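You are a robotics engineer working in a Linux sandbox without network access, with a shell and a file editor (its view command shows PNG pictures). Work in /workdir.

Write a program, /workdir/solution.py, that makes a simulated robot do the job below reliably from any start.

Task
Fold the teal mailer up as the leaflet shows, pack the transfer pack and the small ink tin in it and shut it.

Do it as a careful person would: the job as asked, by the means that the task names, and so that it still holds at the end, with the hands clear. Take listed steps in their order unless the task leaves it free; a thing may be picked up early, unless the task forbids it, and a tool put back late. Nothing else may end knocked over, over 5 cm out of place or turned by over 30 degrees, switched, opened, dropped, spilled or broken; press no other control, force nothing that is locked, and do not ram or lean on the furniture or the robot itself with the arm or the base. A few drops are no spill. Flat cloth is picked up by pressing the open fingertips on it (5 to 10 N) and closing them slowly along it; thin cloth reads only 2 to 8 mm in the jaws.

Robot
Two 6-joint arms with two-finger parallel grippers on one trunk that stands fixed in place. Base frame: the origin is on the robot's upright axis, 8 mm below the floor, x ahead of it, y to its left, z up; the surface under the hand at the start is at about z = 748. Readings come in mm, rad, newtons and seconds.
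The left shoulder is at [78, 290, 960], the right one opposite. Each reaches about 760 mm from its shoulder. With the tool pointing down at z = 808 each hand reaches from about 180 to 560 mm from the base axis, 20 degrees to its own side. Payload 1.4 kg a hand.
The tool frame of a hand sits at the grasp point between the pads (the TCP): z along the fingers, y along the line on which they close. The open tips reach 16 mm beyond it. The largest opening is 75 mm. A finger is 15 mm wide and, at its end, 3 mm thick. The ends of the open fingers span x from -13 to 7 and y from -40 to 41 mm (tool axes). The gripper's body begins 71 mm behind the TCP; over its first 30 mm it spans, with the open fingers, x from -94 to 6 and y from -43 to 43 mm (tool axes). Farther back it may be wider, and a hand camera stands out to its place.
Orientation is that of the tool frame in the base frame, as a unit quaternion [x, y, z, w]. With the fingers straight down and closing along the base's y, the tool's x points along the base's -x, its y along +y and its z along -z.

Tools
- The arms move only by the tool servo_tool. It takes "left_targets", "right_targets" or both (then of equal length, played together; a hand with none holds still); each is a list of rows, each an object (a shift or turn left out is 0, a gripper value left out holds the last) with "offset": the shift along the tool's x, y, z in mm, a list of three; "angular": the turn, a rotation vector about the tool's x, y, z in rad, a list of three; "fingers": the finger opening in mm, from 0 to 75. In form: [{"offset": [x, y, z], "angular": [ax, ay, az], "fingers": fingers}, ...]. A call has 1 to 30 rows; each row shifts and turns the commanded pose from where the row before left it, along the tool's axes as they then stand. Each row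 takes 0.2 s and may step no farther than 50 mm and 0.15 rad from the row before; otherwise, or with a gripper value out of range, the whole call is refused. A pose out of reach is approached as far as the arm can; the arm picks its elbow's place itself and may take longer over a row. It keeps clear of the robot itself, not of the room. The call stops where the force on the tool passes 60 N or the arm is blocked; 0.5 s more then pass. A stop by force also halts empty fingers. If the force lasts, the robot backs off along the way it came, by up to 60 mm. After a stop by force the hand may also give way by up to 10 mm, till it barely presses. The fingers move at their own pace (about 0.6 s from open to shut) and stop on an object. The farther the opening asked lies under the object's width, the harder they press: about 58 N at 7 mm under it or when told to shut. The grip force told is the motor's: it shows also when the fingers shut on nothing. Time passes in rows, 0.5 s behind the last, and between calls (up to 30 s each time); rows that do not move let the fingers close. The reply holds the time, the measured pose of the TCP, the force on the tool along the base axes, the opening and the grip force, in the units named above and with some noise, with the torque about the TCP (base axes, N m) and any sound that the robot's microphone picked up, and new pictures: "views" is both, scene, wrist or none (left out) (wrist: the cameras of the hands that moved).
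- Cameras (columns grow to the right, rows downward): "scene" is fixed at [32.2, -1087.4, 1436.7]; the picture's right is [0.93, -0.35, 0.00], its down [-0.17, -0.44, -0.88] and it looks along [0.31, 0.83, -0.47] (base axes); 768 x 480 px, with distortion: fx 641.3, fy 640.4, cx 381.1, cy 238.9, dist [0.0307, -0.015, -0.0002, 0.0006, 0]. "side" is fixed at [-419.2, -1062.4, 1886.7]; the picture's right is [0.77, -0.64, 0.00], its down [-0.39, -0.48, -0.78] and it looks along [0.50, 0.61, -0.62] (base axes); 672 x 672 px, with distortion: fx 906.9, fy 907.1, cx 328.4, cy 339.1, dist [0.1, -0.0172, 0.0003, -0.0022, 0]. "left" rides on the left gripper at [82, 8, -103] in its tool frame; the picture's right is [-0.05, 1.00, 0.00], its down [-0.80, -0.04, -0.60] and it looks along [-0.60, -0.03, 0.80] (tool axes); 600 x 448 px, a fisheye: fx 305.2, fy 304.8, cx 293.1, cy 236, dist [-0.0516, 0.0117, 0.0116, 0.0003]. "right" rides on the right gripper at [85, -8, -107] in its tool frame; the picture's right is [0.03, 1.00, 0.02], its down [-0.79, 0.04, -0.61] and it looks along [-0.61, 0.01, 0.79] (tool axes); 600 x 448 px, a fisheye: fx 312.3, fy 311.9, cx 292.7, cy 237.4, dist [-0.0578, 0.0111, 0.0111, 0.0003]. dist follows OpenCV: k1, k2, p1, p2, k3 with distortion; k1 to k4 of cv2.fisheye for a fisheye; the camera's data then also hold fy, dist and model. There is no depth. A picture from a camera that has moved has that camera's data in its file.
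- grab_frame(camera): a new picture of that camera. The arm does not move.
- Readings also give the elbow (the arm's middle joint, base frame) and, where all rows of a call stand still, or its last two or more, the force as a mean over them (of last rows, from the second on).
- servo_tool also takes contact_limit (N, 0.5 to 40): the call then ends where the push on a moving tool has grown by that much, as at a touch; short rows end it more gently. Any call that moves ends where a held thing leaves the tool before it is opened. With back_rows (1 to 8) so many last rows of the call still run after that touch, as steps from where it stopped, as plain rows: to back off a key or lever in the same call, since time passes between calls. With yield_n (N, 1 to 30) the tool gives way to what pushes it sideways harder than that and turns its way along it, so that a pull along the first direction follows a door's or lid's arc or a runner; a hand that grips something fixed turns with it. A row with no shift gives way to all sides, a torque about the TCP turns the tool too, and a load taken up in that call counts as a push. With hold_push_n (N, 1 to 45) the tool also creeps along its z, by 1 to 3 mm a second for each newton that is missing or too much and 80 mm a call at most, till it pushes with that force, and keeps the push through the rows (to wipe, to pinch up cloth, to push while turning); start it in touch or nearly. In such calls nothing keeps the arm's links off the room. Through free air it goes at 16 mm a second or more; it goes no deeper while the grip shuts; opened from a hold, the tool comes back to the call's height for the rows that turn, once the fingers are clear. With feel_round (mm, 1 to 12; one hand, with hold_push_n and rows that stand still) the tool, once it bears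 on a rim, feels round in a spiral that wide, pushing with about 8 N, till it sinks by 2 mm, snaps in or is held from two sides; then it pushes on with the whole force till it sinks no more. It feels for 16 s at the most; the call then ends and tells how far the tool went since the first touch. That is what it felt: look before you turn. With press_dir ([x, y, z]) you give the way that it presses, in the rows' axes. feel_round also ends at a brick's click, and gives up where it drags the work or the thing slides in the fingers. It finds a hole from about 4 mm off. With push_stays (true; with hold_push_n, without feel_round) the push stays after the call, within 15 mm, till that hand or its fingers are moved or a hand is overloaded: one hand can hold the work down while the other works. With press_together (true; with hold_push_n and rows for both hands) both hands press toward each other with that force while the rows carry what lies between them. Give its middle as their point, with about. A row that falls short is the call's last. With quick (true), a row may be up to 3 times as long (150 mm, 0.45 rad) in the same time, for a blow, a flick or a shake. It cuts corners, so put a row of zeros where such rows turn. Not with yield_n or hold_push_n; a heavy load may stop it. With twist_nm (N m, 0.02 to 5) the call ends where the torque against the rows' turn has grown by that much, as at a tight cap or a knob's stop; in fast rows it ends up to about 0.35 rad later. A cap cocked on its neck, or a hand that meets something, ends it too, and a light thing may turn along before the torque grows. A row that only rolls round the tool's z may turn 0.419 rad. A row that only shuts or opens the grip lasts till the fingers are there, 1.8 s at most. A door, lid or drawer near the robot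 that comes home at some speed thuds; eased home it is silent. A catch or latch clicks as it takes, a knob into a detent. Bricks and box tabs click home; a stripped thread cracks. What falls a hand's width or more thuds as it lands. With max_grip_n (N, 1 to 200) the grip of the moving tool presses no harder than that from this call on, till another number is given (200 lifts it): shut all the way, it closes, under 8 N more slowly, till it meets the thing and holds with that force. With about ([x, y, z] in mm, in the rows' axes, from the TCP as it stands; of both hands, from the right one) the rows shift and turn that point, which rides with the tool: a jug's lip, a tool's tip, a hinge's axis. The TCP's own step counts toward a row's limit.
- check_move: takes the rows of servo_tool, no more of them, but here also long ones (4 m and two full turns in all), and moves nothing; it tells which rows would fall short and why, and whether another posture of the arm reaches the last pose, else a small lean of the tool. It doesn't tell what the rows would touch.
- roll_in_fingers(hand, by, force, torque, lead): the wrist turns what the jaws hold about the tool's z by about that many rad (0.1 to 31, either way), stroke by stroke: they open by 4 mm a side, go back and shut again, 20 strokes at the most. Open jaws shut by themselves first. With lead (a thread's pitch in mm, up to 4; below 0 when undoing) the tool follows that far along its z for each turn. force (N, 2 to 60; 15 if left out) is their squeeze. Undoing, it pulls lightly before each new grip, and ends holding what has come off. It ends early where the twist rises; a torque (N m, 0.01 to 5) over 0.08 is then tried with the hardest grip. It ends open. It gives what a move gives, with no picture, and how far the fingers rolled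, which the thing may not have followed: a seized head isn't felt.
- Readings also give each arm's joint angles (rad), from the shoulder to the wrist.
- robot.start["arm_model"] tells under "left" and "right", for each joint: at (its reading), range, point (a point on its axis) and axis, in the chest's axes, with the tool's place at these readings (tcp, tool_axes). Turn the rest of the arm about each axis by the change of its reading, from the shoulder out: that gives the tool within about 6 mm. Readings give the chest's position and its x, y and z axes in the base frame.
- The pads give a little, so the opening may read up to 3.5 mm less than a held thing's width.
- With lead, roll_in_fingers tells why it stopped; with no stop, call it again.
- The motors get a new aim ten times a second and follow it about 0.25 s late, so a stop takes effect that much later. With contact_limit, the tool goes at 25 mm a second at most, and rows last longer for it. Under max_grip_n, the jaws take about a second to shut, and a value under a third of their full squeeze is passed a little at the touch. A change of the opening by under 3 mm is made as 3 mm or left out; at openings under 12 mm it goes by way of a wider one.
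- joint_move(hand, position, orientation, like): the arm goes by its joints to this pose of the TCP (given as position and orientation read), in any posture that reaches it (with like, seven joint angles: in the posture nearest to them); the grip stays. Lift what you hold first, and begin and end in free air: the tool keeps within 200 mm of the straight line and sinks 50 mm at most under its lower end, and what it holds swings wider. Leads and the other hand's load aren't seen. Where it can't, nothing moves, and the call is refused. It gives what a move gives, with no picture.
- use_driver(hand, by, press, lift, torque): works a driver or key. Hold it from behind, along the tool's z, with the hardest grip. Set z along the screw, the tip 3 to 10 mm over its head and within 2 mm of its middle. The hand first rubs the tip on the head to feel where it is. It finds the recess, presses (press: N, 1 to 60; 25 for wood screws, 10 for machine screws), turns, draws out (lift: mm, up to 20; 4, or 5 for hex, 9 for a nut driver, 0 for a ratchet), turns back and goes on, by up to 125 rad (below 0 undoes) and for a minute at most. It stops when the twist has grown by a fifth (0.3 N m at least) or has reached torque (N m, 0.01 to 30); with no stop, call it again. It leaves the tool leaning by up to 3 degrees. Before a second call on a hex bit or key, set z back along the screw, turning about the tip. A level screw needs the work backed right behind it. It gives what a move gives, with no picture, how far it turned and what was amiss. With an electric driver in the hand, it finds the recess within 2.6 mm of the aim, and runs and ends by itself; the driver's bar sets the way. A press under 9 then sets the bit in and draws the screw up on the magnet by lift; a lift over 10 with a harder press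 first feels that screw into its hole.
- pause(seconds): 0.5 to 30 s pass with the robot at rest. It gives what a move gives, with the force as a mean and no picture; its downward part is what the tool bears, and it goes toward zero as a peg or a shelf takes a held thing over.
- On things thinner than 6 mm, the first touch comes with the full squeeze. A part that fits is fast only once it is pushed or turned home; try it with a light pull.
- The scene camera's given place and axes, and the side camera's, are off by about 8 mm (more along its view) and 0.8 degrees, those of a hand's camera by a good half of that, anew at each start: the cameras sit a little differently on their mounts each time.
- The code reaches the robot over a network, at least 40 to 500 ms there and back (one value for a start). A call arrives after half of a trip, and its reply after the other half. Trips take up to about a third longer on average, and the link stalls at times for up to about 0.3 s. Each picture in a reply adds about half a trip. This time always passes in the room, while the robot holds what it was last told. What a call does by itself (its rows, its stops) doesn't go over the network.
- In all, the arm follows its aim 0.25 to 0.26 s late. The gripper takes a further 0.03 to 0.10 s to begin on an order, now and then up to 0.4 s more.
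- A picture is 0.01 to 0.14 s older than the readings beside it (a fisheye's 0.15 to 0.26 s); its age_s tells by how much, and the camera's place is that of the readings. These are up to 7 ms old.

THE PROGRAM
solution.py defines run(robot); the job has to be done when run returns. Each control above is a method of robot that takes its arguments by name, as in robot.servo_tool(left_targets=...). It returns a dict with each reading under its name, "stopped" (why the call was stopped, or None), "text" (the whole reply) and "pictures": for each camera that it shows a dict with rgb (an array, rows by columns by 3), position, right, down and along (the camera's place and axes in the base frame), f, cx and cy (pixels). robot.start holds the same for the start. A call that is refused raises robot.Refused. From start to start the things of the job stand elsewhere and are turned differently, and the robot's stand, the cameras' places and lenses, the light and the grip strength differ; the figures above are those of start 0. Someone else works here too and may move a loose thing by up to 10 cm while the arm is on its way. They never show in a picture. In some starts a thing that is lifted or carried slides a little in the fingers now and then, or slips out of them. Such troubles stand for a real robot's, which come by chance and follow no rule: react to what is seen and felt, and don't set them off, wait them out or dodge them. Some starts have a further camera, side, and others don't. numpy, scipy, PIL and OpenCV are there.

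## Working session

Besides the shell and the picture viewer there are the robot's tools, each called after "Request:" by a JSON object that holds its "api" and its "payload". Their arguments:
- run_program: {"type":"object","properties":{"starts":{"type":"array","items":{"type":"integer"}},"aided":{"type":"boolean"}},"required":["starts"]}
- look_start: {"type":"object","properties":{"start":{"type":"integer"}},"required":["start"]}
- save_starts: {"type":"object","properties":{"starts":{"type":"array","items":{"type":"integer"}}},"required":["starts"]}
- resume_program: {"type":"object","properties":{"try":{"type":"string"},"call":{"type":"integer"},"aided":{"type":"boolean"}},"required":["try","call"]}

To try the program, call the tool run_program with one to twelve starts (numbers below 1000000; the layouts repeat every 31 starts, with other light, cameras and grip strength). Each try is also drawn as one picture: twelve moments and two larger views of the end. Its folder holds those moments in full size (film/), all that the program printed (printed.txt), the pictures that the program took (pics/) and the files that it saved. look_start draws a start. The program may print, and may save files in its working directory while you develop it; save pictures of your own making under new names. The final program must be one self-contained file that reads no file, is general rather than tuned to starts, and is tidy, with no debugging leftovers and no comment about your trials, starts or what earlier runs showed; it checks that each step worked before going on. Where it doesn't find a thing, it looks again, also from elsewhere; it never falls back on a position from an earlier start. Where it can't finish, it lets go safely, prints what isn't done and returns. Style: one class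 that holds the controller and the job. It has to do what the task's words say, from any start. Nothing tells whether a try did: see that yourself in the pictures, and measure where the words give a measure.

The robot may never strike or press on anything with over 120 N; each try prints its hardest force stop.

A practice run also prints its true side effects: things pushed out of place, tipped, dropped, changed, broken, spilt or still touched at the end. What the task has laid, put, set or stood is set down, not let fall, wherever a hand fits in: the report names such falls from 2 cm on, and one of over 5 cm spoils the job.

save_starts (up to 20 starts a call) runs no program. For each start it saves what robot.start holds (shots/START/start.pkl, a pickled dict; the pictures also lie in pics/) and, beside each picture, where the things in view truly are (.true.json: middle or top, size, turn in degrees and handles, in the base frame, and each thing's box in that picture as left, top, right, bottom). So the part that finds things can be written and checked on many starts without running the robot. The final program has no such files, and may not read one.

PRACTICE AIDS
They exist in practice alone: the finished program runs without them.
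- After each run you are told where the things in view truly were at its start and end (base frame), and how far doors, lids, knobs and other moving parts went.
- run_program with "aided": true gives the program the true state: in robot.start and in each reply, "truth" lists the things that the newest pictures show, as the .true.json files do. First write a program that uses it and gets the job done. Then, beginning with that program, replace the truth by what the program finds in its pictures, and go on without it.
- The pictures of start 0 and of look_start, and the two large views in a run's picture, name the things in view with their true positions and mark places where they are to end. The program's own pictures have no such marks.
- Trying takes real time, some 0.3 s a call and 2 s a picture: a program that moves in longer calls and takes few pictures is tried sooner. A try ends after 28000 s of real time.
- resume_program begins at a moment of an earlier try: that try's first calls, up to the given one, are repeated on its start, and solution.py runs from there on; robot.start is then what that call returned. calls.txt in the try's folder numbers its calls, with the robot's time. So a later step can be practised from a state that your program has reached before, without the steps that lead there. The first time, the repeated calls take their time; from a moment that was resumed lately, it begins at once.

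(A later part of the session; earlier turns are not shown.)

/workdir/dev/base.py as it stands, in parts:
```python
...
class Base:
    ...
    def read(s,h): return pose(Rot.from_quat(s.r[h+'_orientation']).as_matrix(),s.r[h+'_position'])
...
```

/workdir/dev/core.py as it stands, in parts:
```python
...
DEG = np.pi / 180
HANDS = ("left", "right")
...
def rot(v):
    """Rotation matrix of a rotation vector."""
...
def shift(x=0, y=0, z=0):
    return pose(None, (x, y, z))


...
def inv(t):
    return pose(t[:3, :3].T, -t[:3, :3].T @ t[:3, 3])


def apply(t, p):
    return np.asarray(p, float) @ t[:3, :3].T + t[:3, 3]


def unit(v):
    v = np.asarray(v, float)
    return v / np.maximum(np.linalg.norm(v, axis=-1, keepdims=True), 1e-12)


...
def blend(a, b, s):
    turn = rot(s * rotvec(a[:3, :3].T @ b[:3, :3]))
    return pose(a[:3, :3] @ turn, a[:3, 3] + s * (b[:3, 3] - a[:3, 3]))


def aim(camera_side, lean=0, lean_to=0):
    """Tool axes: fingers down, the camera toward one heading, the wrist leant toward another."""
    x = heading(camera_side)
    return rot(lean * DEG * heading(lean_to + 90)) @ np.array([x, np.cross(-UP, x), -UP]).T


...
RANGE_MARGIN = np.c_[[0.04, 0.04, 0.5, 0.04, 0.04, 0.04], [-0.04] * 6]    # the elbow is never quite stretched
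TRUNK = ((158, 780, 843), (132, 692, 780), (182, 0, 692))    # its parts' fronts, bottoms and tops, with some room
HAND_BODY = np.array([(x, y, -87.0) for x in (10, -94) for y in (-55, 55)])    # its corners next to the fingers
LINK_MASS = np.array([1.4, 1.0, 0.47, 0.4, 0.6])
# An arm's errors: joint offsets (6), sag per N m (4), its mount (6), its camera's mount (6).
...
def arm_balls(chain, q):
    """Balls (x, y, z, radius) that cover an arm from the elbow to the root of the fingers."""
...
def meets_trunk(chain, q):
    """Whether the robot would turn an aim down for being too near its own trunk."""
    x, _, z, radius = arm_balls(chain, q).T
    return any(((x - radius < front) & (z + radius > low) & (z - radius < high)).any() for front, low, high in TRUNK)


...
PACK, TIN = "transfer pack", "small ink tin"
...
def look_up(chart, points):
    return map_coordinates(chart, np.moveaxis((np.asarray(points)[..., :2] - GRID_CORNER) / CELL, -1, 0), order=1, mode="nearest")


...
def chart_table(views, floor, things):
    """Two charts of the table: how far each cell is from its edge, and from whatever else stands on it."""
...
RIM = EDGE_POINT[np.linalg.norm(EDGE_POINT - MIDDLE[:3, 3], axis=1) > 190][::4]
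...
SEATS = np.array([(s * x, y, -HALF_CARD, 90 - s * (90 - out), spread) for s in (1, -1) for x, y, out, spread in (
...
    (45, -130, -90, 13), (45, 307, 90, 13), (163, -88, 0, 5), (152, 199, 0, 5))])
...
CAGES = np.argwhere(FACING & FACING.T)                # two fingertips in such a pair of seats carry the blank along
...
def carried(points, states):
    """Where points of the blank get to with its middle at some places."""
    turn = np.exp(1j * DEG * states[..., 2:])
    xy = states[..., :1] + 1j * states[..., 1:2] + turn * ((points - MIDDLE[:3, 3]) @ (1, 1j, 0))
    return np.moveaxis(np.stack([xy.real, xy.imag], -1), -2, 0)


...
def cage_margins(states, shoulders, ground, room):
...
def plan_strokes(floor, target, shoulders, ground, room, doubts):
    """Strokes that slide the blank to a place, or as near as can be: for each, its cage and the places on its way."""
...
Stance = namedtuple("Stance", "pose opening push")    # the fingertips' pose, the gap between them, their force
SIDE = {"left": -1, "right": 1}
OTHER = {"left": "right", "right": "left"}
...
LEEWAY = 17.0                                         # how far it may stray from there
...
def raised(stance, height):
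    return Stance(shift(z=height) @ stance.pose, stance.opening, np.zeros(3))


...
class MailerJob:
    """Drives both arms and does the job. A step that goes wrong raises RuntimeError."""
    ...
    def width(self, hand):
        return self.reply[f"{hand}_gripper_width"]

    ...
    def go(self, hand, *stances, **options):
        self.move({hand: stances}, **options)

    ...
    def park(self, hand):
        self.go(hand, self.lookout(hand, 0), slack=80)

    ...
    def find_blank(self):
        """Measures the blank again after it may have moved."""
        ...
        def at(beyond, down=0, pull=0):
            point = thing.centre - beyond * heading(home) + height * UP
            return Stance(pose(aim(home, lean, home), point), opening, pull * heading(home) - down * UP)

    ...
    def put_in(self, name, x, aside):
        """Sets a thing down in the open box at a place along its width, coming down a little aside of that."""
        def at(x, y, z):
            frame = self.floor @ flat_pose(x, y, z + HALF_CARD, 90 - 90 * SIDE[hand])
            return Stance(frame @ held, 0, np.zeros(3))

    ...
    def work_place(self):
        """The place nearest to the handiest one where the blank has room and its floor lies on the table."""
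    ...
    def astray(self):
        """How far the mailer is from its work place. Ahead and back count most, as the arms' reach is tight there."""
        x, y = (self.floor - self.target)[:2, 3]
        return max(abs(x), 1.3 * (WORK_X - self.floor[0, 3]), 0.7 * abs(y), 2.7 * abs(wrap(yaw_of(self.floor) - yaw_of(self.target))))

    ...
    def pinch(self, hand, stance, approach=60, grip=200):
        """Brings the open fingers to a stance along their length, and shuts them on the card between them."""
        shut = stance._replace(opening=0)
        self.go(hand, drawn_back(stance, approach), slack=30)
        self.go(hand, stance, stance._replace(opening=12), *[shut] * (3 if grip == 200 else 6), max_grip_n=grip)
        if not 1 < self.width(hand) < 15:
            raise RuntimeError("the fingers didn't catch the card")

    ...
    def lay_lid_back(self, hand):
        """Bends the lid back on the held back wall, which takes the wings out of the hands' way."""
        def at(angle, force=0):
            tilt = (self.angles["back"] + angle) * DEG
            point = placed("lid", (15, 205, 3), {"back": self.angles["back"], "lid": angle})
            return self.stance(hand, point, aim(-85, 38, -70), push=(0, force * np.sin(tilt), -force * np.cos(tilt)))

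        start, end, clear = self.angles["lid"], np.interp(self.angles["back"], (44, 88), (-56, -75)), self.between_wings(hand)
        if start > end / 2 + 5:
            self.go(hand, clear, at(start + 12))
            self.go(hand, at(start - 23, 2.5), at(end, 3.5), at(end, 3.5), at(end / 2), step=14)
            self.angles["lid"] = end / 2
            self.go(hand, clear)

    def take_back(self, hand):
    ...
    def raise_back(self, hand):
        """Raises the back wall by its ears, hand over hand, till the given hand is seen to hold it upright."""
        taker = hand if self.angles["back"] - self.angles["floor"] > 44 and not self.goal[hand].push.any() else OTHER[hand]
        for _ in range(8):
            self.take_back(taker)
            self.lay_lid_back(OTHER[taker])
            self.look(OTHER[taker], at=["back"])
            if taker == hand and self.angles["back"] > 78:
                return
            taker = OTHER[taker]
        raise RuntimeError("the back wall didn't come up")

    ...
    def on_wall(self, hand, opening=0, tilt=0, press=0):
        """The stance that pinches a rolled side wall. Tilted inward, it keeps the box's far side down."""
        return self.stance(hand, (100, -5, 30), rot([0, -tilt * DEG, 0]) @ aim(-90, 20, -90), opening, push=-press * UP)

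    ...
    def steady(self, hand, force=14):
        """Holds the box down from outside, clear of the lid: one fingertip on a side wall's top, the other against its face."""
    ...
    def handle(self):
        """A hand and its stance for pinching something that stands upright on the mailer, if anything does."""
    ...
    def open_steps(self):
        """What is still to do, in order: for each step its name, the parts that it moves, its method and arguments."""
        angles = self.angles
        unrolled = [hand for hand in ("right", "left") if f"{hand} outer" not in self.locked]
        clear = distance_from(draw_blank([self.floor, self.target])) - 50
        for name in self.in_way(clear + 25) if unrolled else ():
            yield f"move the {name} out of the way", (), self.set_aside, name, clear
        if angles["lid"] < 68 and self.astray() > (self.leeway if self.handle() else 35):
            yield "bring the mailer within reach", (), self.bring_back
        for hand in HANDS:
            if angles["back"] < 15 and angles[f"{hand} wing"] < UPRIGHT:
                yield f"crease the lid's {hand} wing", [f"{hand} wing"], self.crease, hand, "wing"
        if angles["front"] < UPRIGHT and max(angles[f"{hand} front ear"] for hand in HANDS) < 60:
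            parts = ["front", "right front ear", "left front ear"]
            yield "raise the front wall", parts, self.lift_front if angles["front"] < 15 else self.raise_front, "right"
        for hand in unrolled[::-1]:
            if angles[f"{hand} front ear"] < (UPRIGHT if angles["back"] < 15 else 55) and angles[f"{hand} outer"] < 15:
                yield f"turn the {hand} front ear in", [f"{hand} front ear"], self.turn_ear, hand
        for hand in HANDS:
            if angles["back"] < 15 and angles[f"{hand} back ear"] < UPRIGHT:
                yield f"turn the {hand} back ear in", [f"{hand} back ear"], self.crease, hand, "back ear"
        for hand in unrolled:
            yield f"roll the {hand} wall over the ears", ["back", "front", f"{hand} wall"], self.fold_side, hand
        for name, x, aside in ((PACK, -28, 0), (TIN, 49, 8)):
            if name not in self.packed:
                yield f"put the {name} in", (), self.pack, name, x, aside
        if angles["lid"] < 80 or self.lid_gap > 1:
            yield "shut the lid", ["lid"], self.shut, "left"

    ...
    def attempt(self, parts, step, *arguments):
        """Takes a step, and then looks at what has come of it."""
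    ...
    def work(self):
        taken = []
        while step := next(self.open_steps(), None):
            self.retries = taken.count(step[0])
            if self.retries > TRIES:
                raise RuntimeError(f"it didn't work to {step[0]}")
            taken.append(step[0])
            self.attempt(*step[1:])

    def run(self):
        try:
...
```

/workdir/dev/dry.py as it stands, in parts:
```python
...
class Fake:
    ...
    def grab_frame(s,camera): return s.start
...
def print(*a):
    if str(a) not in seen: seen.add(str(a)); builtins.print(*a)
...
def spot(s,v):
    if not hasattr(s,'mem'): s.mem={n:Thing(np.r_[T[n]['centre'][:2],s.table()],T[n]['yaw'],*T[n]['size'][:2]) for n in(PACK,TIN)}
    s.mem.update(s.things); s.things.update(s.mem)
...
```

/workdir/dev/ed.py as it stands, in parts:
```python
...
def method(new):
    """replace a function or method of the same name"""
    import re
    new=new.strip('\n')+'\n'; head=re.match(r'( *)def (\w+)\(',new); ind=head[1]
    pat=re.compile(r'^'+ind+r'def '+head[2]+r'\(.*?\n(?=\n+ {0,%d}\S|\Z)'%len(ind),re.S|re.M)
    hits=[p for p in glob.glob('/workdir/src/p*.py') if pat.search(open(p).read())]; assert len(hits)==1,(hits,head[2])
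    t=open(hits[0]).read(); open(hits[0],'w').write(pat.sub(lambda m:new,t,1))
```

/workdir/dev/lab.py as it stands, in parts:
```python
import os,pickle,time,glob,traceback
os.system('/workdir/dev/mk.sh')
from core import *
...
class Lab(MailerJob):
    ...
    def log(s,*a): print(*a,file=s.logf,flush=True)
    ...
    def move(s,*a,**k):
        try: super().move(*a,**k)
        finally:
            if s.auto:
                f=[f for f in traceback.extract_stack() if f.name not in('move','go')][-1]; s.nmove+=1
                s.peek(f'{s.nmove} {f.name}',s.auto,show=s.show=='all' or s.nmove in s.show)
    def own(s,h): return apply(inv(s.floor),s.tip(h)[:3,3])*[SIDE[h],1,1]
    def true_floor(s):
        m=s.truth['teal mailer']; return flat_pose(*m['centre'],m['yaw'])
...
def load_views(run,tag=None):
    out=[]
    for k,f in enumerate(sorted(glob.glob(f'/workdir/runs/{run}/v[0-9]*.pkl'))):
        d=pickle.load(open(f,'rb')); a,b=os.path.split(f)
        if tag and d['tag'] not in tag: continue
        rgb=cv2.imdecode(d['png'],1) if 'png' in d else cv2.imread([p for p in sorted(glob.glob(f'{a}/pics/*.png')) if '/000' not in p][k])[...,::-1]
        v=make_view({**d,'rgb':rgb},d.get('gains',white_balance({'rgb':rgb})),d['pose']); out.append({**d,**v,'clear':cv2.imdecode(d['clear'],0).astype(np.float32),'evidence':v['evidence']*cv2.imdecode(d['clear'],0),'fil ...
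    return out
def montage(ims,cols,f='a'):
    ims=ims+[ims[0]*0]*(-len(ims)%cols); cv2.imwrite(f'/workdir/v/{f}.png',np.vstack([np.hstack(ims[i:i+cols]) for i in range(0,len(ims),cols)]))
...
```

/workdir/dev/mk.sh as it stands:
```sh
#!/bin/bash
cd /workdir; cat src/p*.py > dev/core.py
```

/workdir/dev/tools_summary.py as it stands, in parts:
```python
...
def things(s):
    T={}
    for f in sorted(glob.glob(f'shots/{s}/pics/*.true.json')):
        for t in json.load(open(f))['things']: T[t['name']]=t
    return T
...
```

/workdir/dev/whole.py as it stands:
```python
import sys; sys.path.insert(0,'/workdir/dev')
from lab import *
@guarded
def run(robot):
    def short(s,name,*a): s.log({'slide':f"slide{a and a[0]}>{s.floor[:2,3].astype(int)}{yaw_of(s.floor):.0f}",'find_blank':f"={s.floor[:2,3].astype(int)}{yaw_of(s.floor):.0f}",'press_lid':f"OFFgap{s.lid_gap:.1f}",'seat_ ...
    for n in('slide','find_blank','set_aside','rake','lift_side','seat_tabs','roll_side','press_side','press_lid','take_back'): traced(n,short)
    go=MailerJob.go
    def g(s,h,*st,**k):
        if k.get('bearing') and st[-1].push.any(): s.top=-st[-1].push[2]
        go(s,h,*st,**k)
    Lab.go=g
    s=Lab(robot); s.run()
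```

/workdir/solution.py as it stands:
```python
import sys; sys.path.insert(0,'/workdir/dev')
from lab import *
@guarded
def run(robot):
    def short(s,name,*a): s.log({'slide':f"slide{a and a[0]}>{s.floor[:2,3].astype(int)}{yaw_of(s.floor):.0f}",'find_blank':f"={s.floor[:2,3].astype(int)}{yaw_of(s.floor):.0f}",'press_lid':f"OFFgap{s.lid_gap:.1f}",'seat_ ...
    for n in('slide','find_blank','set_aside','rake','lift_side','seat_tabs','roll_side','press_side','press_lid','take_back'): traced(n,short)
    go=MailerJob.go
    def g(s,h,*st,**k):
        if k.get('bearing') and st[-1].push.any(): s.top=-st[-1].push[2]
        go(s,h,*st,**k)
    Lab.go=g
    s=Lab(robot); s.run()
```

View /workdir/runs/148_start120/film/00_0s.png

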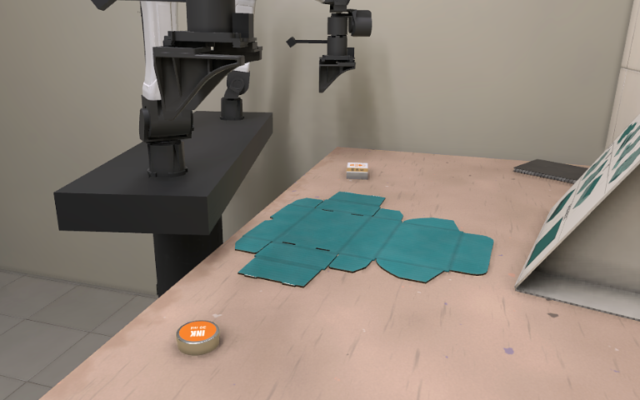

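```bash
cd /workdir && cat > /tmp/e3.py <<'EOF'
import sys; sys.path.insert(0,'/workdir/dev'); from ed import *
sub('''    x, _, z, radius = arm_balls(chain, q).T
    return any(((x - radius < front) & (z + radius > low) & (z - radius < high)).any() for front, low, high in TRUNK)''',
'''    x, y, z, radius = arm_balls(chain, q).T
    abreast = np.abs(y) - radius < TRUNK_HALF_WIDTH
    return any((abreast & (x - radius < front) & (z + radius > low) & (z - radius < high)).any() for front, low, high in TRUNK)''')
sub('''with some room
''','''with some room
TRUNK_HALF_WIDTH = 460
''')
sub('''        if start > end / 2 + 5:
            self.go(hand, clear, at(start + 12))
            self.go(hand, at(start - 23, 2.5), at(end, 3.5), at(end, 3.5), at(end / 2), step=14)
            self.angles["lid"] = end / 2
            self.go(hand, clear)
''','''        self.go(hand, clear, at(start + 14))
        self.go(hand, at(max(start - 23, end), 2.5), at(end, 3.5), at(end, 3.5), at(end / 2), step=14)
        self.angles["lid"] = min(start, end / 2)
        self.go(hand, clear)
''')
sub('''            self.lay_lid_back(OTHER[taker])
''','''            if taker == hand or self.angles["lid"] > -23:
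                self.lay_lid_back(OTHER[taker])
''')
sub("rot([0, -tilt * DEG, 0]) @ aim(-90, 20, -90)","rot([0, -tilt * DEG, 0]) @ aim(-90, 28, -90)")
method('''
    def bring_back(self, place):
        """Drags the mailer to a place."""
        way = shift(z=(self.floor - place)[2, 3]) @ place @ inv(self.floor)
        if self.angles["lid"] > 0 and self.packed:
            for hand in HANDS:
                self.steady(hand, 5)
            self.move({hand: [goal._replace(push=self.floor[:3, :3] @ (-6 * SIDE[hand], 0, -2))] for hand, goal in self.goal.items()})
            self.move({hand: [Stance(way @ tips, opening, push + 2.6 * unit((way @ tips - tips)[:3, 3]))] * 3
                       for hand, (tips, opening, push) in self.goal.items()}, 14, slack=30)
        else:
            hand, stance = self.handle()
            self.park(OTHER[hand])
            self.pinch(hand, stance, grip=25)
            there = Stance(way @ stance.pose, 0, stance.push)
            self.go(hand, raised(self.goal[hand], 4), raised(there, 4), there, step=14, slack=30)
        self.floor = way @ self.floor

    def keep_in_reach(self):
        """Returns a mailer that has strayed to its work place, aiming off by what the last go has missed."""
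        place, leeway = self.target, self.leeway
        if not self.handle():
            if self.astray() > 35:
                self.find_blank()
                self.attempt((), self.place_blank)
            return
        for _ in range(3):
            if self.astray() < leeway or self.angles["lid"] > 68 or not self.handle():
                return
            self.attempt((), self.bring_back, place)
            place, leeway = shift(*np.clip((self.target - self.floor)[:3, 3], -20, 20)) @ place, LEEWAY
''')
sub('''        if angles["lid"] < 68 and self.astray() > (self.leeway if self.handle() else 35):
            yield "bring the mailer within reach", (), self.bring_back
''','')
sub('''            self.attempt(*step[1:])
''','''            self.attempt(*step[1:])
            self.keep_in_reach()
''')
EOF
python3 /tmp/e3.py && python3 dev/dry.py 27 2>&1 | grep -v "SHELF\|arms 2" | grep -v "crease\|turn_ear\|raise_front\|lift_front\|shut>" | cut -c1-120 | tail -22
cat > /tmp/m.py <<'EOF'
import sys,resource,time; sys.path.insert(0,'/workdir/dev')
from lab import *
os.chdir('/tmp')
mem=lambda t:print(t,resource.getrusage(0).ru_maxrss//1024,'MB',round(time.process_time(),1))
class R: start=None; Refused=ValueError
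s=Lab(R,'148_start120/c465')
V=load_views('148_start109'); s.floor=V[-1]['floor']; s.things={}; s.packed=set(); s.ground=None; s.spot(V); print({k:t.centre for k,t in s.things.items()})
s.ground,s.room=chart_table(V,s.floor,s.things.values()); mem('chart'); s.target=s.work_place(); mem('place')
print([a for a,b in plan_strokes(s.floor,s.target,[s.chain[h]["point"][0] for h in HANDS],s.ground,s.room,1.5*(SEATS[CAGES,4].min(1)<20))]); mem('strokes')
EOF
python3 /tmp/m.py
```

```text
look>let_go:1467 card 6 left cam left front ear
look>let_go:1467 card 1 left rail left back ear
fold_side>raise_back>take_back:1657 card -4 right cam front
fold_side>raise_back>lay_lid_back:1644 card -14 left rail tuck
fold_side>raise_back>take_back:1656 card 4 right cam right front ear
fold_side>raise_back>lay_lid_back:1644 card -24 right rail tuck
The mailer is folded, packed and shut.
dry done
{'transfer pack': array([471.5, 202. , 736.4]), 'small ink tin': array([ 371.7, -502.6,  736.4])}
chart 201 MB 1.6
place 201 MB 1.6
[np.int32(20)]
strokes 644 MB 4.5
```

```bash
cd /workdir && cat src/p22_strokes.py
```

```text
# ------------------------------------------------------------------ sliding the flat blank

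MIDDLE = shift(y=55)                                  # of the smallest circle round the blank
RIM = EDGE_POINT[np.linalg.norm(EDGE_POINT - MIDDLE[:3, 3], axis=1) > 190][::4]
# Where a fingertip can sit, the heading of its way out, and the spread of pushes that it takes:
# in the blank's inside corners and, less surely, at its straight edges.
SEATS = np.array([(s * x, y, -HALF_CARD, 90 - s * (90 - out), spread) for s in (1, -1) for x, y, out, spread in (
    (114, 128, 20, 53), (163, 67, 45, 33), (163, -67, -45, 33), (95, 244, 36, 24),
    (45, -130, -90, 13), (45, 307, 90, 13), (163, -88, 0, 5), (152, 199, 0, 5))])
WAYS_OUT = np.array([heading(out) for out in SEATS[:, 3]])
FACING = (unit(SEATS[:, None, :3] - SEATS[:, :3]) * WAYS_OUT[:, None]).sum(2) > np.cos(SEATS[:, 4:] * DEG)
CAGES = np.argwhere(FACING & FACING.T)                # two fingertips in such a pair of seats carry the blank along
STRIDE = np.array([16.0, 16.0, 5.0])                  # of the lattice of places (x, y, yaw) on which strokes are planned


def middle_of(floor):
    return np.r_[(floor @ MIDDLE)[:2, 3], yaw_of(floor)]


def carried(points, states):
    """Where points of the blank get to with its middle at some places."""
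    turn = np.exp(1j * DEG * states[..., 2:])
    xy = states[..., :1] + 1j * states[..., 1:2] + turn * ((points - MIDDLE[:3, 3]) @ (1, 1j, 0))
    return np.moveaxis(np.stack([xy.real, xy.imag], -1), -2, 0)


def sliding_lean(reach):
    """How far a hand on the table leans toward its shoulder, at some distance from it."""
    return np.interp(reach, (380, 465, 490, 570, 625), (-10, 0, 8, 28, 36))


def cage_margins(states, shoulders, ground, room):
    """For each cage and each place of the blank: the room that the hands have to spare, and how far each has to reach."""
    tips = carried(SEATS[:, :3] + 6 * WAYS_OUT, states)
    free = np.min([tips[..., 0] - 175, look_up(ground, tips) - 14, look_up(room, tips) - 40], 0)
    spare, reaches, wrists = [], [], []
    for shoulder, seats in zip(shoulders, CAGES.T):
        reach = np.linalg.norm(tips - shoulder[:2], axis=-1)
        spare.append(np.min([(625 - reach) / 2, reach - 175, free], 0)[seats])
        reaches.append(reach[seats])
        wrists.append((tips + unit(tips - shoulder[:2]) * (80 - 3.4 * sliding_lean(reach))[..., None])[seats])
    x, y = np.moveaxis(wrists[0] - wrists[1], -1, 0)
    return np.min([y + np.minimum(np.abs(x) / 4, 50) - 130, *spare], 0), np.array(reaches)


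def plan_strokes(floor, target, shoulders, ground, room, doubts):
    """Strokes that slide the blank to a place, or as near as can be: for each, its cage and the places on its way."""
    lattice = np.moveaxis(np.mgrid[-18:9, -24:25, 0:72], 0, -1)
    states = middle_of(floor) + STRIDE * lattice
    spare, reach = cage_margins(states, shoulders, ground, room)
    least = min(8, *(look_up(room, apply(place, RIM)).min() - 8 for place in (floor, target)))
    spare = np.minimum(spare, np.minimum(look_up(room, carried(RIM, states)).min(0) - least, look_up(ground, states) - 60))
    spare[:, 0] = spare[:, :, 0] = 0

    # The graph's nodes: the blank at a place, in a cage or (after all those) let go of.
    numbers, count = np.arange(spare.size).reshape(spare.shape), spare[0].size
    spare, reach = spare.ravel(), reach.reshape(2, -1)
    caged = np.flatnonzero(spare > 0)
    loose, risk = spare.size + caged % count, 16 / (2 + spare[caged])
    edges = [(loose, caged, 14 * (1 + risk + 2 * doubts[caged // count])), (caged, loose, risk)]
    for step in np.mgrid[-1:2, -1:2, -1:2].reshape(3, -1).T:
        to = np.roll(numbers, step, (1, 2, 3)).ravel()[caged]
        jamming = np.maximum(reach[:, to] - reach[:, caged], 0) * np.maximum(reach[:, to] - 440, 0) ** 2    # pushed outward, leaning
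        edges.append([a[spare[to] > 0] for a in (caged, to, np.linalg.norm(step) * (1 + risk) + jamming.sum(0) / 8000)])
    tails, heads, costs = map(np.concatenate, zip(*edges))
    graph = csr_matrix((costs, (tails, heads)), shape=[spare.size + count] * 2)
    effort, before = dijkstra(graph, indices=spare.size + np.abs(lattice).sum(-1).argmin(), return_predecessors=True)

    states = states.reshape(-1, 3)
    left = middle_of(target) - states
    left[:, 2] = wrap(left[:, 2])
    node, strokes = spare.size + np.argmin(effort[spare.size:] + 45 * np.linalg.norm(left / STRIDE, axis=1)), []
    while (node := before[node]) >= 0:
        cage, way = node // count, []
        while node < spare.size:
            node, way = before[node], [node % count] + way
        last, way = left[way[-1]], states[way]
        way[-1] += last * (np.abs(last) < STRIDE).all()
        way[:, 2] = np.unwrap(way[:, 2], period=360)
        for _ in range(3):
            way[1:-1] = (way[:-2] + 2 * way[1:-1] + way[2:]) / 4
        strokes.insert(0, (cage, [flat_pose(x, y, floor[2, 3], yaw) @ inv(MIDDLE) for x, y, yaw in way]))
    return strokes
```

```bash
cd /workdir && cat > /tmp/e4.py <<'EOF'
import sys; sys.path.insert(0,'/workdir/dev'); from ed import *
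sub('''    spare = np.minimum(spare, np.minimum(look_up(room, carried(RIM, states)).min(0) - least, look_up(ground, states) - 60))
''','''    round_blank = np.array([look_up(room, carried(RIM, row)).min(0) for row in states])
    spare = np.minimum(spare, np.minimum(round_blank - least, look_up(ground, states) - 60))
''')
sub("numbers, count = np.arange(spare.size).reshape(spare.shape), spare[0].size","numbers, count = np.arange(spare.size, dtype=np.int32).reshape(spare.shape), spare[0].size")
sub("caged = np.flatnonzero(spare > 0)","caged = numbers.ravel()[spare > 0]")
EOF
python3 /tmp/e4.py; echo "print(len(RIM),len(CAGES))" >> /tmp/m.py; python3 /tmp/m.py | tail -3
cat > dev/r9.py <<'EOF'
import sys; sys.path.insert(0,'/workdir/dev')
from lab import *
@guarded
def run(robot):
    s=Lab(robot,'148_start104/c480')
    def show(tag):
        r=s.robot.grab_frame(camera='left'); t=s.truth[PACK]; F=s.true_floor()
        s.log(tag,apply(inv(F),t['centre']).round(),t['yaw'],t['tilt'],'tip',s.own('left').round(),'w',s.width('left'),'g',s.reply['left_grasp_force'],t['size'])
    def set_down(hand,*st):
        show('over')
        a,b=st[0],st[1]
        for k in np.linspace(0,1,7):
            s.go(hand,a._replace(pose=blend(a.pose,b.pose,k)),step=12,sliding=0); show(f'{k:.2f}')
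    s.set_down=set_down
    try: s.put_in(PACK,-28,0)
    finally: show('end')
EOF
cp dev/r9.py solution.py; grep -A3 "bring_back" runs/148_start104/log.txt | cut -c1-100
```

```text
[np.int32(20)]
strokes 546 MB 3.0
86 30
>> bring_back
attempt 480 Lw=88 | box[2 2] yaw0   
>> pack transfer pack
>> put_in transfer pack
```

Request:
{"api": "resume_program", "payload": {"try": "148_start104", "call": 480, "aided": true}}

```text
start 104: the program ran to its end; ended at 811 s after 18 calls; force stops 0; side effects: transfer pack was let fall 5 cm into its place; picture: runs/149_start104/film.png
truly, at the start (base frame, mm): teal mailer middle [355.0, 25.0, 747.0], turned 166.0 degrees; transfer pack middle [378.0, 256.0, 754.0], turned -86.0 degrees; teal mailer inside top [354.0, 21.0, 748.0], turned 166.0 degrees; small ink tin middle [340.0, -373.0, 754.0], turned -125.0 degrees; teal mailer front wall middle [377.0, 115.0, 747.0], turned to 0.0 degrees (shut 90.0, open 0.0); teal mailer right front ear middle [252.0, 144.0, 747.0], turned to -0.0 degrees (shut 90.0, open 0.0); teal mailer right outer wall middle [224.0, 56.0, 747.0], turned to -0.0 degrees (shut 90.0, open 0.0); teal mailer right wall top middle [190.0, 64.0, 747.0], turned to 0.0 degrees (shut 90.0, open 0.0); teal mailer back wall middle [333.0, -66.0, 747.0], turned to -0.0 degrees (shut 90.0, open 0.0); teal mailer right inner wall middle [156.0, 73.0, 747.0], turned to 0.0 degrees (shut 90.0, open 0.0); teal mailer right back ear middle [209.0, -35.0, 747.0], turned to 0.0 degrees (shut 90.0, open 0.0); teal mailer left front ear middle [500.0, 84.0, 747.0], turned to -0.0 degrees (shut 90.0, open 0.0); teal mailer left outer wall middle [486.0, -7.0, 747.0], turned to 0.0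 degrees (shut 90.0, open 0.0); teal mailer tuck flap middle [291.0, -240.0, 747.0], turned to -0.0 degrees (shut 90.0, open 0.0); teal mailer left wall top middle [520.0, -15.0, 747.0], turned to 0.0 degrees (shut 90.0, open 0.0); teal mailer left back ear middle [457.0, -95.0, 747.0], turned to 0.0 degrees (shut 90.0, open 0.0)
truly, at the end (base frame, mm): teal mailer middle [418.0, 8.0, 747.0], turned -90.0 degrees; transfer pack middle [417.0, 36.0, 757.0], turned 90.0 degrees; teal mailer inside top [422.0, 8.0, 748.0], turned -90.0 degrees; small ink tin middle [331.0, -397.0, 754.0], turned -129.0 degrees; teal mailer left wall top middle [418.0, 108.0, 810.0], turned to 88.4 degrees (shut 90.0, open 0.0); teal mailer left inner wall middle [418.0, 104.0, 779.0], turned to 91.0 degrees (shut 90.0, open 0.0); teal mailer front wall middle [356.0, 8.0, 778.0], turned to 89.4 degrees (shut 90.0, open 0.0); teal mailer back wall middle [480.0, 8.0, 778.0], turned to 89.3 degrees (shut 90.0, open 0.0); teal mailer left outer wall middle [418.0, 111.0, 778.0], turned to 89.6 degrees (shut 90.0, open 0.0); teal mailer left front ear middle [384.0, 108.0, 777.0], turned to 89.5 degrees (shut 90.0, open 0.0); teal mailer left back ear middle [453.0, 108.0, 777.0], turned to 89.5 degrees (shut 90.0, open 0.0); teal mailer lid middle [508.0, 8.0, 863.0], turned to -26.6 degrees (shut 90.0, open 0.0); teal mailer left lid wing middle [488.0, 101.0, 875.0], turned to 88.2 degrees (shut 90.0, open 0.0); teal mailer right wall top middle [418.0, -92.0, 810.0], turned to 90.0 degrees (shut 90.0, open 0.0); teal mailer right inner wall middle [418.0, -88.0, 779.0], turned to 89.4 degrees (shut 90.0, open 0.0); teal mailer right outer wall middle [418.0, -96.0, 778.0], turned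 to 89.6 degrees (shut 90.0, open 0.0)
truly, parts that move: teal mailer front wall turns from 90 (shut) to 0 (open) degrees: 0 at the start, 0 to 161.8 on the way, 89.4 at the end; teal mailer right front ear turns from 90 (shut) to 0 (open) degrees: -0 at the start, -78.9 to 161.6 on the way, 89.5 at the end; teal mailer right outer wall turns from 90 (shut) to 0 (open) degrees: -0 at the start, -0 to 90.4 on the way, 89.6 at the end; teal mailer right wall top turns from 90 (shut) to 0 (open) degrees: 0 at the start, 0 to 99.2 on the way, 90 at the end; teal mailer back wall turns from 90 (shut) to 0 (open) degrees: -0 at the start, -0 to 89.9 on the way, 89.3 at the end; teal mailer right inner wall turns from 90 (shut) to 0 (open) degrees: 0 at the start, 0 to 112 on the way, 89.4 at the end; teal mailer right back ear turns from 90 (shut) to 0 (open) degrees: 0 at the start, 0 to 172 on the way, 89.5 at the end; teal mailer left front ear turns from 90 (shut) to 0 (open) degrees: -0 at the start, -78.9 to 161.6 on the way, 89.5 at the end
RuntimeError('a move was cut short (stopped in row 1 (left hand): the held thing left the tool; the commanded pose is now the measured one)') '' [('run', 15), ('put_in', 1362), ('set_down', 13)]
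```

```bash
cd /workdir && d=$(ls -d runs/* | tail -1); echo $d; cut -c1-200 $d/log.txt; cat $d/err.txt; sed -n 490,496p runs/148_start104/calls.txt | cut -c1-150
```

```text
runs/149_start104
over [-30. -18.  73.] 90.0 3 tip [ 31. -18.  78.] w 52.1 g 15.0 [97.0, 52.0, 17.0]
0.00 [-28.  -1.  10.] 90.0 0 tip [29. -1. 71.] w 49.2 g 0.0 [97.0, 52.0, 17.0]
   KEY stopped in row 1 (left hand) the held thing left the tool; the commanded pose is now the measured one
end [-28.  -1.  10.] 90.0 0 tip [30. -0. 69.] w 35.0 g 0.0 [97.0, 52.0, 17.0]
490 799.4 s servo_tool
491 802.4 s servo_tool
492 803.3 s servo_tool
493 809.0 s servo_tool
494 810.8 s servo_tool
495 811.5 s servo_tool
496 813.7 s servo_toolcat: runs/149_start104/err.txt: No such file or directory
```

```bash
cd /workdir && ls runs/149_start104/pics | tail -12; python3 - <<'EOF'
import sys,glob; sys.path.insert(0,'/workdir/dev')
from lab import *
fs=sorted(glob.glob('/workdir/runs/149_start104/pics/*left.png'))[-3:-1]
montage([cv2.imread(f) for f in fs],2)
EOF
```

```text
532_right.json
532_right.png
536_left.json
536_left.png
539_left.json
539_left.png
546_left.json
546_left.png
548_left.json
548_left.png
550_left.json
550_left.png
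```

View /workdir/v/a.png

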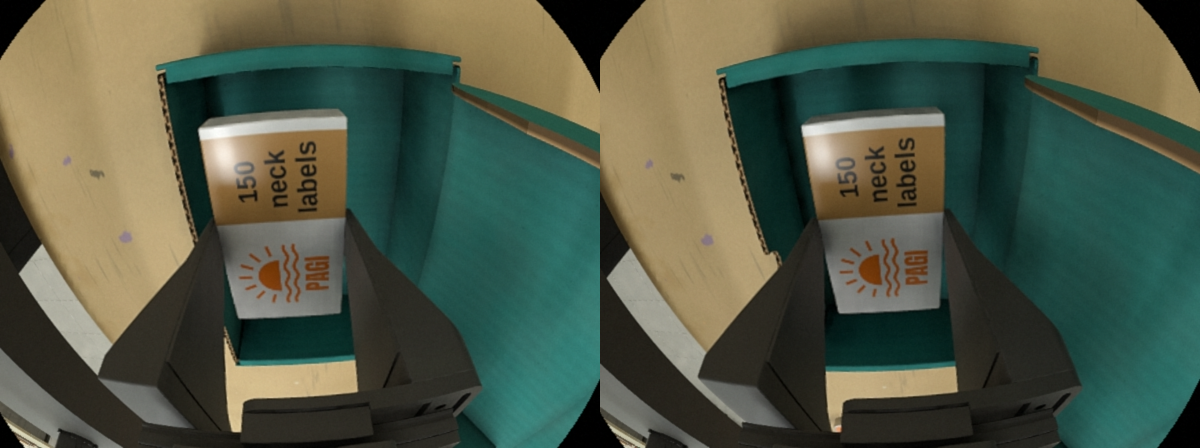

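```bash
cd /workdir && cat > dev/r9.py <<'EOF'
import sys; sys.path.insert(0,'/workdir/dev')
from lab import *
@guarded
def run(robot):
    s=Lab(robot,'148_start104/c480')
    def show(tag):
        r=s.robot.grab_frame(camera='left'); t=s.truth[PACK]; F=s.true_floor()
        s.log(tag,r['clock'],apply(inv(F),t['centre']).round(),t['yaw'],t['tilt'],'tip',s.own('left').round(),'w',r['left_gripper_width'],'g',r['left_grasp_force'],r['left_contact_force'])
    go=MailerJob.go
    def g(s,hand,*st,**k):
        n=sys._getframe(1).f_code.co_name
        if n not in('pick','put_in','set_down'): return go(s,hand,*st,**k)
        for x in st: go(s,hand,x,**k); show(n)
    Lab.go=g
    s.put_in(PACK,-28,0)
EOF
cp dev/r9.py solution.py
```

```text
(no output)
```

Request:
{"api": "resume_program", "payload": {"try": "148_start104", "call": 480, "aided": true}}

```text
start 104: the program ran to its end; ended at 796 s after 9 calls; force stops 0; side effects: the hand isn't clear of order labels; picture: runs/150_start104/film.png
truly, at the start (base frame, mm): teal mailer middle [355.0, 25.0, 747.0], turned 166.0 degrees; transfer pack middle [378.0, 256.0, 754.0], turned -86.0 degrees; teal mailer inside top [354.0, 21.0, 748.0], turned 166.0 degrees; small ink tin middle [340.0, -373.0, 754.0], turned -125.0 degrees; teal mailer front wall middle [377.0, 115.0, 747.0], turned to 0.0 degrees (shut 90.0, open 0.0); teal mailer right front ear middle [252.0, 144.0, 747.0], turned to -0.0 degrees (shut 90.0, open 0.0); teal mailer right outer wall middle [224.0, 56.0, 747.0], turned to -0.0 degrees (shut 90.0, open 0.0); teal mailer right wall top middle [190.0, 64.0, 747.0], turned to 0.0 degrees (shut 90.0, open 0.0); teal mailer back wall middle [333.0, -66.0,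 747.0], turned to -0.0 degrees (shut 90.0, open 0.0); teal mailer right inner wall middle [156.0, 73.0, 747.0], turned to 0.0 degrees (shut 90.0, open 0.0); teal mailer right back ear middle [209.0, -35.0, 747.0], turned to 0.0 degrees (shut 90.0, open 0.0); teal mailer left front ear middle [500.0, 84.0, 747.0], turned to -0.0 degrees (shut 90.0, open 0.0); teal mailer left outer wall middle [486.0, -7.0, 747.0], turned to 0.0 degrees (shut 90.0, open 0.0); teal mailer tuck flap middle [291.0, -240.0, 747.0], turned to -0.0 degrees (shut 90.0, open 0.0); teal mailer left wall top middle [520.0, -15.0, 747.0], turned to 0.0 degrees (shut 90.0, open 0.0); teal mailer left back ear middle [457.0, -95.0, 747.0], turned to 0.0 degrees (shut 90.0, open 0.0)
truly, at the end (base frame, mm): teal mailer middle [418.0, 8.0, 747.0], turned -90.0 degrees; transfer pack middle [377.0, 358.0, 754.0], turned -169.0 degrees; teal mailer inside top [422.0, 8.0, 748.0], turned -90.0 degrees; small ink tin middle [331.0, -397.0, 754.0], turned -129.0 degrees; teal mailer left outer wall middle [418.0, 112.0, 778.0], turned to 89.6 degrees (shut 90.0, open 0.0); teal mailer left wall top middle [418.0, 109.0, 810.0], turned to 88.6 degrees (shut 90.0, open 0.0); teal mailer left inner wall middle [418.0, 105.0, 779.0], turned to 90.8 degrees (shut 90.0, open 0.0); teal mailer right lid wing middle [488.0, -85.0, 875.0], turned to 85.9 degrees (shut 90.0, open 0.0); teal mailer left lid wing middle [488.0, 101.0, 875.0], turned to 88.2 degrees (shut 90.0, open 0.0); teal mailer right wall top middle [418.0, -92.0, 810.0], turned to 90.0 degrees (shut 90.0, open 0.0); teal mailer right outer wall middle [418.0, -95.0, 778.0], turned to 89.6 degrees (shut 90.0, open 0.0); teal mailer front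 wall middle [356.0, 8.0, 778.0], turned to 89.3 degrees (shut 90.0, open 0.0); teal mailer back wall middle [480.0, 8.0, 778.0], turned to 89.2 degrees (shut 90.0, open 0.0); teal mailer tuck flap middle [548.0, 9.0, 941.0], turned to 1.3 degrees (shut 90.0, open 0.0); teal mailer lid middle [508.0, 9.0, 863.0], turned to -26.8 degrees (shut 90.0, open 0.0); notebook middle [763.0, 462.0, 752.0], turned -33.0 degrees
truly, parts that move: teal mailer front wall turns from 90 (shut) to 0 (open) degrees: 0 at the start, 0 to 89.3 on the way, 89.3 at the end; teal mailer right front ear turns from 90 (shut) to 0 (open) degrees: -0 at the start, -0 to -0 on the way, -0 at the end; teal mailer right outer wall turns from 90 (shut) to 0 (open) degrees: -0 at the start, -0 to 89.6 on the way, 89.6 at the end; teal mailer right wall top turns from 90 (shut) to 0 (open) degrees: 0 at the start, 0 to 90 on the way, 90 at the end; teal mailer back wall turns from 90 (shut) to 0 (open) degrees: -0 at the start, -0 to 89.2 on the way, 89.2 at the end; teal mailer right inner wall turns from 90 (shut) to 0 (open) degrees: 0 at the start, 0 to 89.3 on the way, 89.3 at the end; teal mailer right back ear turns from 90 (shut) to 0 (open) degrees: 0 at the start, 0 to 89.5 on the way, 89.5 at the end; teal mailer left front ear turns from 90 (shut) to 0 (open) degrees: -0 at the start, -0 to -0 on the way, -0 at the end
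KeyError('clock') '' [('run', 15), ('put_in', 1359), ('pick', 1285), ('show', 8)]
```

```bash
cd /workdir && d=$(ls -d runs/* | tail -1); echo $d; cut -c1-200 $d/log.txt
```

```text
runs/150_start104
```

```bash
cd /workdir && sed -i "s/r=s.robot.grab_frame(camera='left');/s.robot.grab_frame(camera='left'); r=s.reply;/" dev/r9.py && cp dev/r9.py solution.py
```

```text
(no output)
```

Request:
{"api": "resume_program", "payload": {"try": "148_start104", "call": 480, "aided": true}}

```text
start 104: the program ran to its end; ended at 824 s after 50 calls; force stops 0; side effects: none; picture: runs/151_start104/film.png
truly, at the start (base frame, mm): teal mailer middle [355.0, 25.0, 747.0], turned 166.0 degrees; transfer pack middle [378.0, 256.0, 754.0], turned -86.0 degrees; teal mailer inside top [354.0, 21.0, 748.0], turned 166.0 degrees; small ink tin middle [340.0, -373.0, 754.0], turned -125.0 degrees; teal mailer front wall middle [377.0, 115.0, 747.0], turned to 0.0 degrees (shut 90.0, open 0.0); teal mailer right front ear middle [252.0, 144.0, 747.0], turned to -0.0 degrees (shut 90.0, open 0.0); teal mailer right outer wall middle [224.0, 56.0, 747.0], turned to -0.0 degrees (shut 90.0, open 0.0); teal mailer right wall top middle [190.0, 64.0, 747.0], turned to 0.0 degrees (shut 90.0, open 0.0); teal mailer back wall middle [333.0, -66.0, 747.0], turned to -0.0 degrees (shut 90.0, open 0.0); teal mailer right inner wall middle [156.0, 73.0, 747.0], turned to 0.0 degrees (shut 90.0, open 0.0); teal mailer right back ear middle [209.0, -35.0, 747.0], turned to 0.0 degrees (shut 90.0, open 0.0); teal mailer left front ear middle [500.0, 84.0, 747.0], turned to -0.0 degrees (shut 90.0, open 0.0); teal mailer left outer wall middle [486.0, -7.0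, 747.0], turned to 0.0 degrees (shut 90.0, open 0.0); teal mailer tuck flap middle [291.0, -240.0, 747.0], turned to -0.0 degrees (shut 90.0, open 0.0); teal mailer left wall top middle [520.0, -15.0, 747.0], turned to 0.0 degrees (shut 90.0, open 0.0); teal mailer left back ear middle [457.0, -95.0, 747.0], turned to 0.0 degrees (shut 90.0, open 0.0)
truly, at the end (base frame, mm): teal mailer middle [418.0, 8.0, 747.0], turned -90.0 degrees; transfer pack middle [416.0, 37.0, 757.0], turned 90.0 degrees; teal mailer inside top [422.0, 8.0, 748.0], turned -90.0 degrees; small ink tin middle [331.0, -397.0, 754.0], turned -129.0 degrees; teal mailer left wall top middle [418.0, 109.0, 810.0], turned to 88.6 degrees (shut 90.0, open 0.0); teal mailer lid middle [508.0, 9.0, 863.0], turned to -26.8 degrees (shut 90.0, open 0.0); teal mailer left lid wing middle [488.0, 101.0, 875.0], turned to 88.2 degrees (shut 90.0, open 0.0); teal mailer left inner wall middle [418.0, 105.0, 779.0], turned to 90.8 degrees (shut 90.0, open 0.0); teal mailer back wall middle [480.0, 8.0, 778.0], turned to 89.2 degrees (shut 90.0, open 0.0); teal mailer front wall middle [356.0, 8.0, 778.0], turned to 89.4 degrees (shut 90.0, open 0.0); teal mailer left outer wall middle [418.0, 112.0, 778.0], turned to 89.6 degrees (shut 90.0, open 0.0); teal mailer right wall top middle [418.0, -92.0, 810.0], turned to 90.0 degrees (shut 90.0, open 0.0); teal mailer right lid wing middle [488.0, -85.0, 875.0], turned to 85.9 degrees (shut 90.0, open 0.0); teal mailer right inner wall middle [418.0, -88.0, 779.0], turned to 89.3 degrees (shut 90.0, open 0.0); teal mailer right outer wall middle [418.0, -95.0, 778.0], turned to 89.6 degrees (shut 90.0, open 0.0); teal mailer right front ear middle [384.0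, -92.0, 777.0], turned to 89.5 degrees (shut 90.0, open 0.0)
truly, parts that move: teal mailer front wall turns from 90 (shut) to 0 (open) degrees: 0 at the start, 0 to 89.4 on the way, 89.4 at the end; teal mailer right front ear turns from 90 (shut) to 0 (open) degrees: -0 at the start, -0 to 89.5 on the way, 89.5 at the end; teal mailer right outer wall turns from 90 (shut) to 0 (open) degrees: -0 at the start, -0 to 89.6 on the way, 89.6 at the end; teal mailer right wall top turns from 90 (shut) to 0 (open) degrees: 0 at the start, 0 to 90 on the way, 90 at the end; teal mailer back wall turns from 90 (shut) to 0 (open) degrees: -0 at the start, -0 to 89.2 on the way, 89.2 at the end; teal mailer right inner wall turns from 90 (shut) to 0 (open) degrees: 0 at the start, 0 to 89.3 on the way, 89.3 at the end; teal mailer right back ear turns from 90 (shut) to 0 (open) degrees: 0 at the start, 0 to 89.5 on the way, 89.5 at the end; teal mailer left front ear turns from 90 (shut) to 0 (open) degrees: -0 at the start, -0 to -0 on the way, -0 at the end
```

```bash
cd /workdir && d=$(ls -d runs/* | tail -1); echo $d; cut -c1-200 $d/log.txt
```

```text
runs/151_start104
pick 796.0 [-350.  -41.    7.] -169.0 0 tip [347. -40.  28.] w 74.9 g 0.1 [0.4, 0.3, 0.4]
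pick 797.4 [-350.  -41.    7.] -169.0 0 tip [348. -40.  -1.] w 74.9 g 0.1 [-0.1, -0.2, 1.8]
pick 798.3 [-350.  -41.    7.] -169.0 0 tip [348. -40.  -2.] w 74.9 g 0.2 [0.6, 0.5, 3.5]
pick 799.1 [-350.  -41.    7.] -169.0 0 tip [348. -40.  -2.] w 74.9 g 0.0 [0.8, 0.0, 3.8]
pick 800.0 [-350.  -41.    7.] -169.0 0 tip [348. -43.  -1.] w 74.9 g 0.0 [2.9, 0.6, -3.0]
pick 800.9 [-350.  -41.    7.] -169.0 0 tip [348. -43.  -1.] w 74.9 g 0.1 [0.5, -0.5, -1.0]
pick 804.9 [-350.  -39.   27.] -169.0 1 tip [349. -40.  21.] w 52.3 g 15.2 [2.3, 0.2, -3.8]
put_in 808.6 [-217.  -27.   32.] 90.0 1 tip [217. -26.  29.] w 52.1 g 15.2 [0.5, -1.8, -0.7]
put_in 809.9 [-187.  -28.   82.] 90.0 1 tip [187. -27.  79.] w 52.1 g 14.9 [-0.1, -0.1, -2.3]
put_in 811.9 [-30. -16.  82.] 90.0 1 tip [ 30. -17.  79.] w 52.1 g 15.2 [-3.9, 4.0, -0.4]
set_down 813.0 [-28.   0.  73.] 90.0 1 tip [30.  0. 70.] w 52.1 g 14.8 [-4.4, 3.7, -1.4]
set_down 814.9 [-29.  -2.  12.] 90.0 1 tip [30. -1.  9.] w 52.1 g 14.5 [1.3, 0.3, 0.0]
set_down 815.7 [-29.  -2.  11.] 90.0 1 tip [30. -1.  7.] w 52.1 g 14.5 [-2.7, 2.1, 1.3]
set_down 816.6 [-29.  -2.  11.] 90.0 1 tip [30. -1.  7.] w 52.1 g 15.3 [-1.1, 1.0, 3.1]
set_down 817.4 [-29.  -2.  10.] 90.0 1 tip [30. -1.  7.] w 52.1 g 14.9 [0.1, -0.4, 3.9]
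set_down 818.3 [-30.  -2.  10.] 90.0 1 tip [30. -1.  7.] w 52.1 g 14.4 [0.1, 0.0, 3.5]
set_down 819.7 [-29.  -2.  10.] 90.0 0 tip [30.  1.  9.] w 61.2 g 0.1 [0.9, -1.9, -0.3]
set_down 820.5 [-29.  -2.  10.] 90.0 0 tip [30.  1.  9.] w 61.2 g 0.1 [2.0, -1.2, -0.9]
set_down 821.4 [-29.  -2.  10.] 90.0 0 tip [30.  1.  9.] w 61.2 g 0.0 [2.0, -1.7, -0.4]
set_down 822.5 [-29.  -2.  10.] 90.0 0 tip [30.  1. 31.] w 61.2 g 0.1 [-0.4, 0.0, -1.8]
set_down 823.9 [-29.  -2.  10.] 90.0 0 tip [31.  1. 90.] w 61.2 g 0.1 [-0.3, 0.1, -0.5]
```

```bash
cd /workdir && cat > /tmp/e5.py <<'EOF'
import sys; sys.path.insert(0,'/workdir/dev'); from ed import *
sub('''    spare, reach = cage_margins(states, shoulders, ground, room)
''','''    rows = zip(*(cage_margins(row, shoulders, ground, room) for row in states))
    spare, reach = (np.stack(part, -3, dtype=np.float32) for part in rows)
''')
sub('''        edges.append([a[spare[to] > 0] for a in (caged, to, np.linalg.norm(step) * (1 + risk) + jamming.sum(0) / 8000)])
    tails, heads, costs = map(np.concatenate, zip(*edges))
    graph = csr_matrix((costs, (tails, heads)), shape=[spare.size + count] * 2)
''','''        edges.append([a[spare[to] > 0] for a in (caged, to, float(np.linalg.norm(step)) * (1 + risk) + jamming.sum(0) / 8000)])
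    edges = [np.concatenate(part) for part in zip(*edges)]
    graph = csr_matrix((edges[2], edges[:2]), shape=[spare.size + count] * 2)
''')
EOF
python3 /tmp/e5.py; python3 /tmp/m.py | tail -3; python3 -c "import numpy,scipy; print(numpy.__version__,scipy.__version__)"; cp dev/whole.py solution.py; python3 dev/dry.py 27 2>&1 | grep -v "card\|SHELF\|arms 2" | tail -3
```

```text
[np.int32(20)]
strokes 470 MB 2.7
86 30
2.3.5 1.16.1
The mailer is folded, packed and shut.
dry done
```

```bash
cd /workdir && dev/mk.sh && cp dev/core.py solution.py && python3 -c "
import ast,sys; ast.parse(open('/workdir/solution.py').read()); print('ok')"; cp solution.py dev/old/fallback2.py; head -30 solution.py
```

```text
ok
"""Folds the teal mailer up, packs the transfer pack and the ink tin, and shuts it.

Lengths are in mm, forces in N. The mailer's frame has its origin in the middle
of the floor panel: x along the width, y toward the lid, z up.
"""
import re
from collections import namedtuple
from contextlib import suppress

import cv2
import numpy as np
from scipy.ndimage import map_coordinates
from scipy.sparse import csr_matrix
from scipy.sparse.csgraph import dijkstra
from scipy.spatial.transform import Rotation

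DEG = np.pi / 180
HANDS = ("left", "right")
UP = np.array([0.0, 0.0, 1.0])


# ------------------------------------------------------------------ poses

def rot(v):
    """Rotation matrix of a rotation vector."""
    v = np.asarray(v, float)
    a = np.sqrt(v @ v)
    if a < 1e-12:
        return np.eye(3)
    x, y, z = v / a
```

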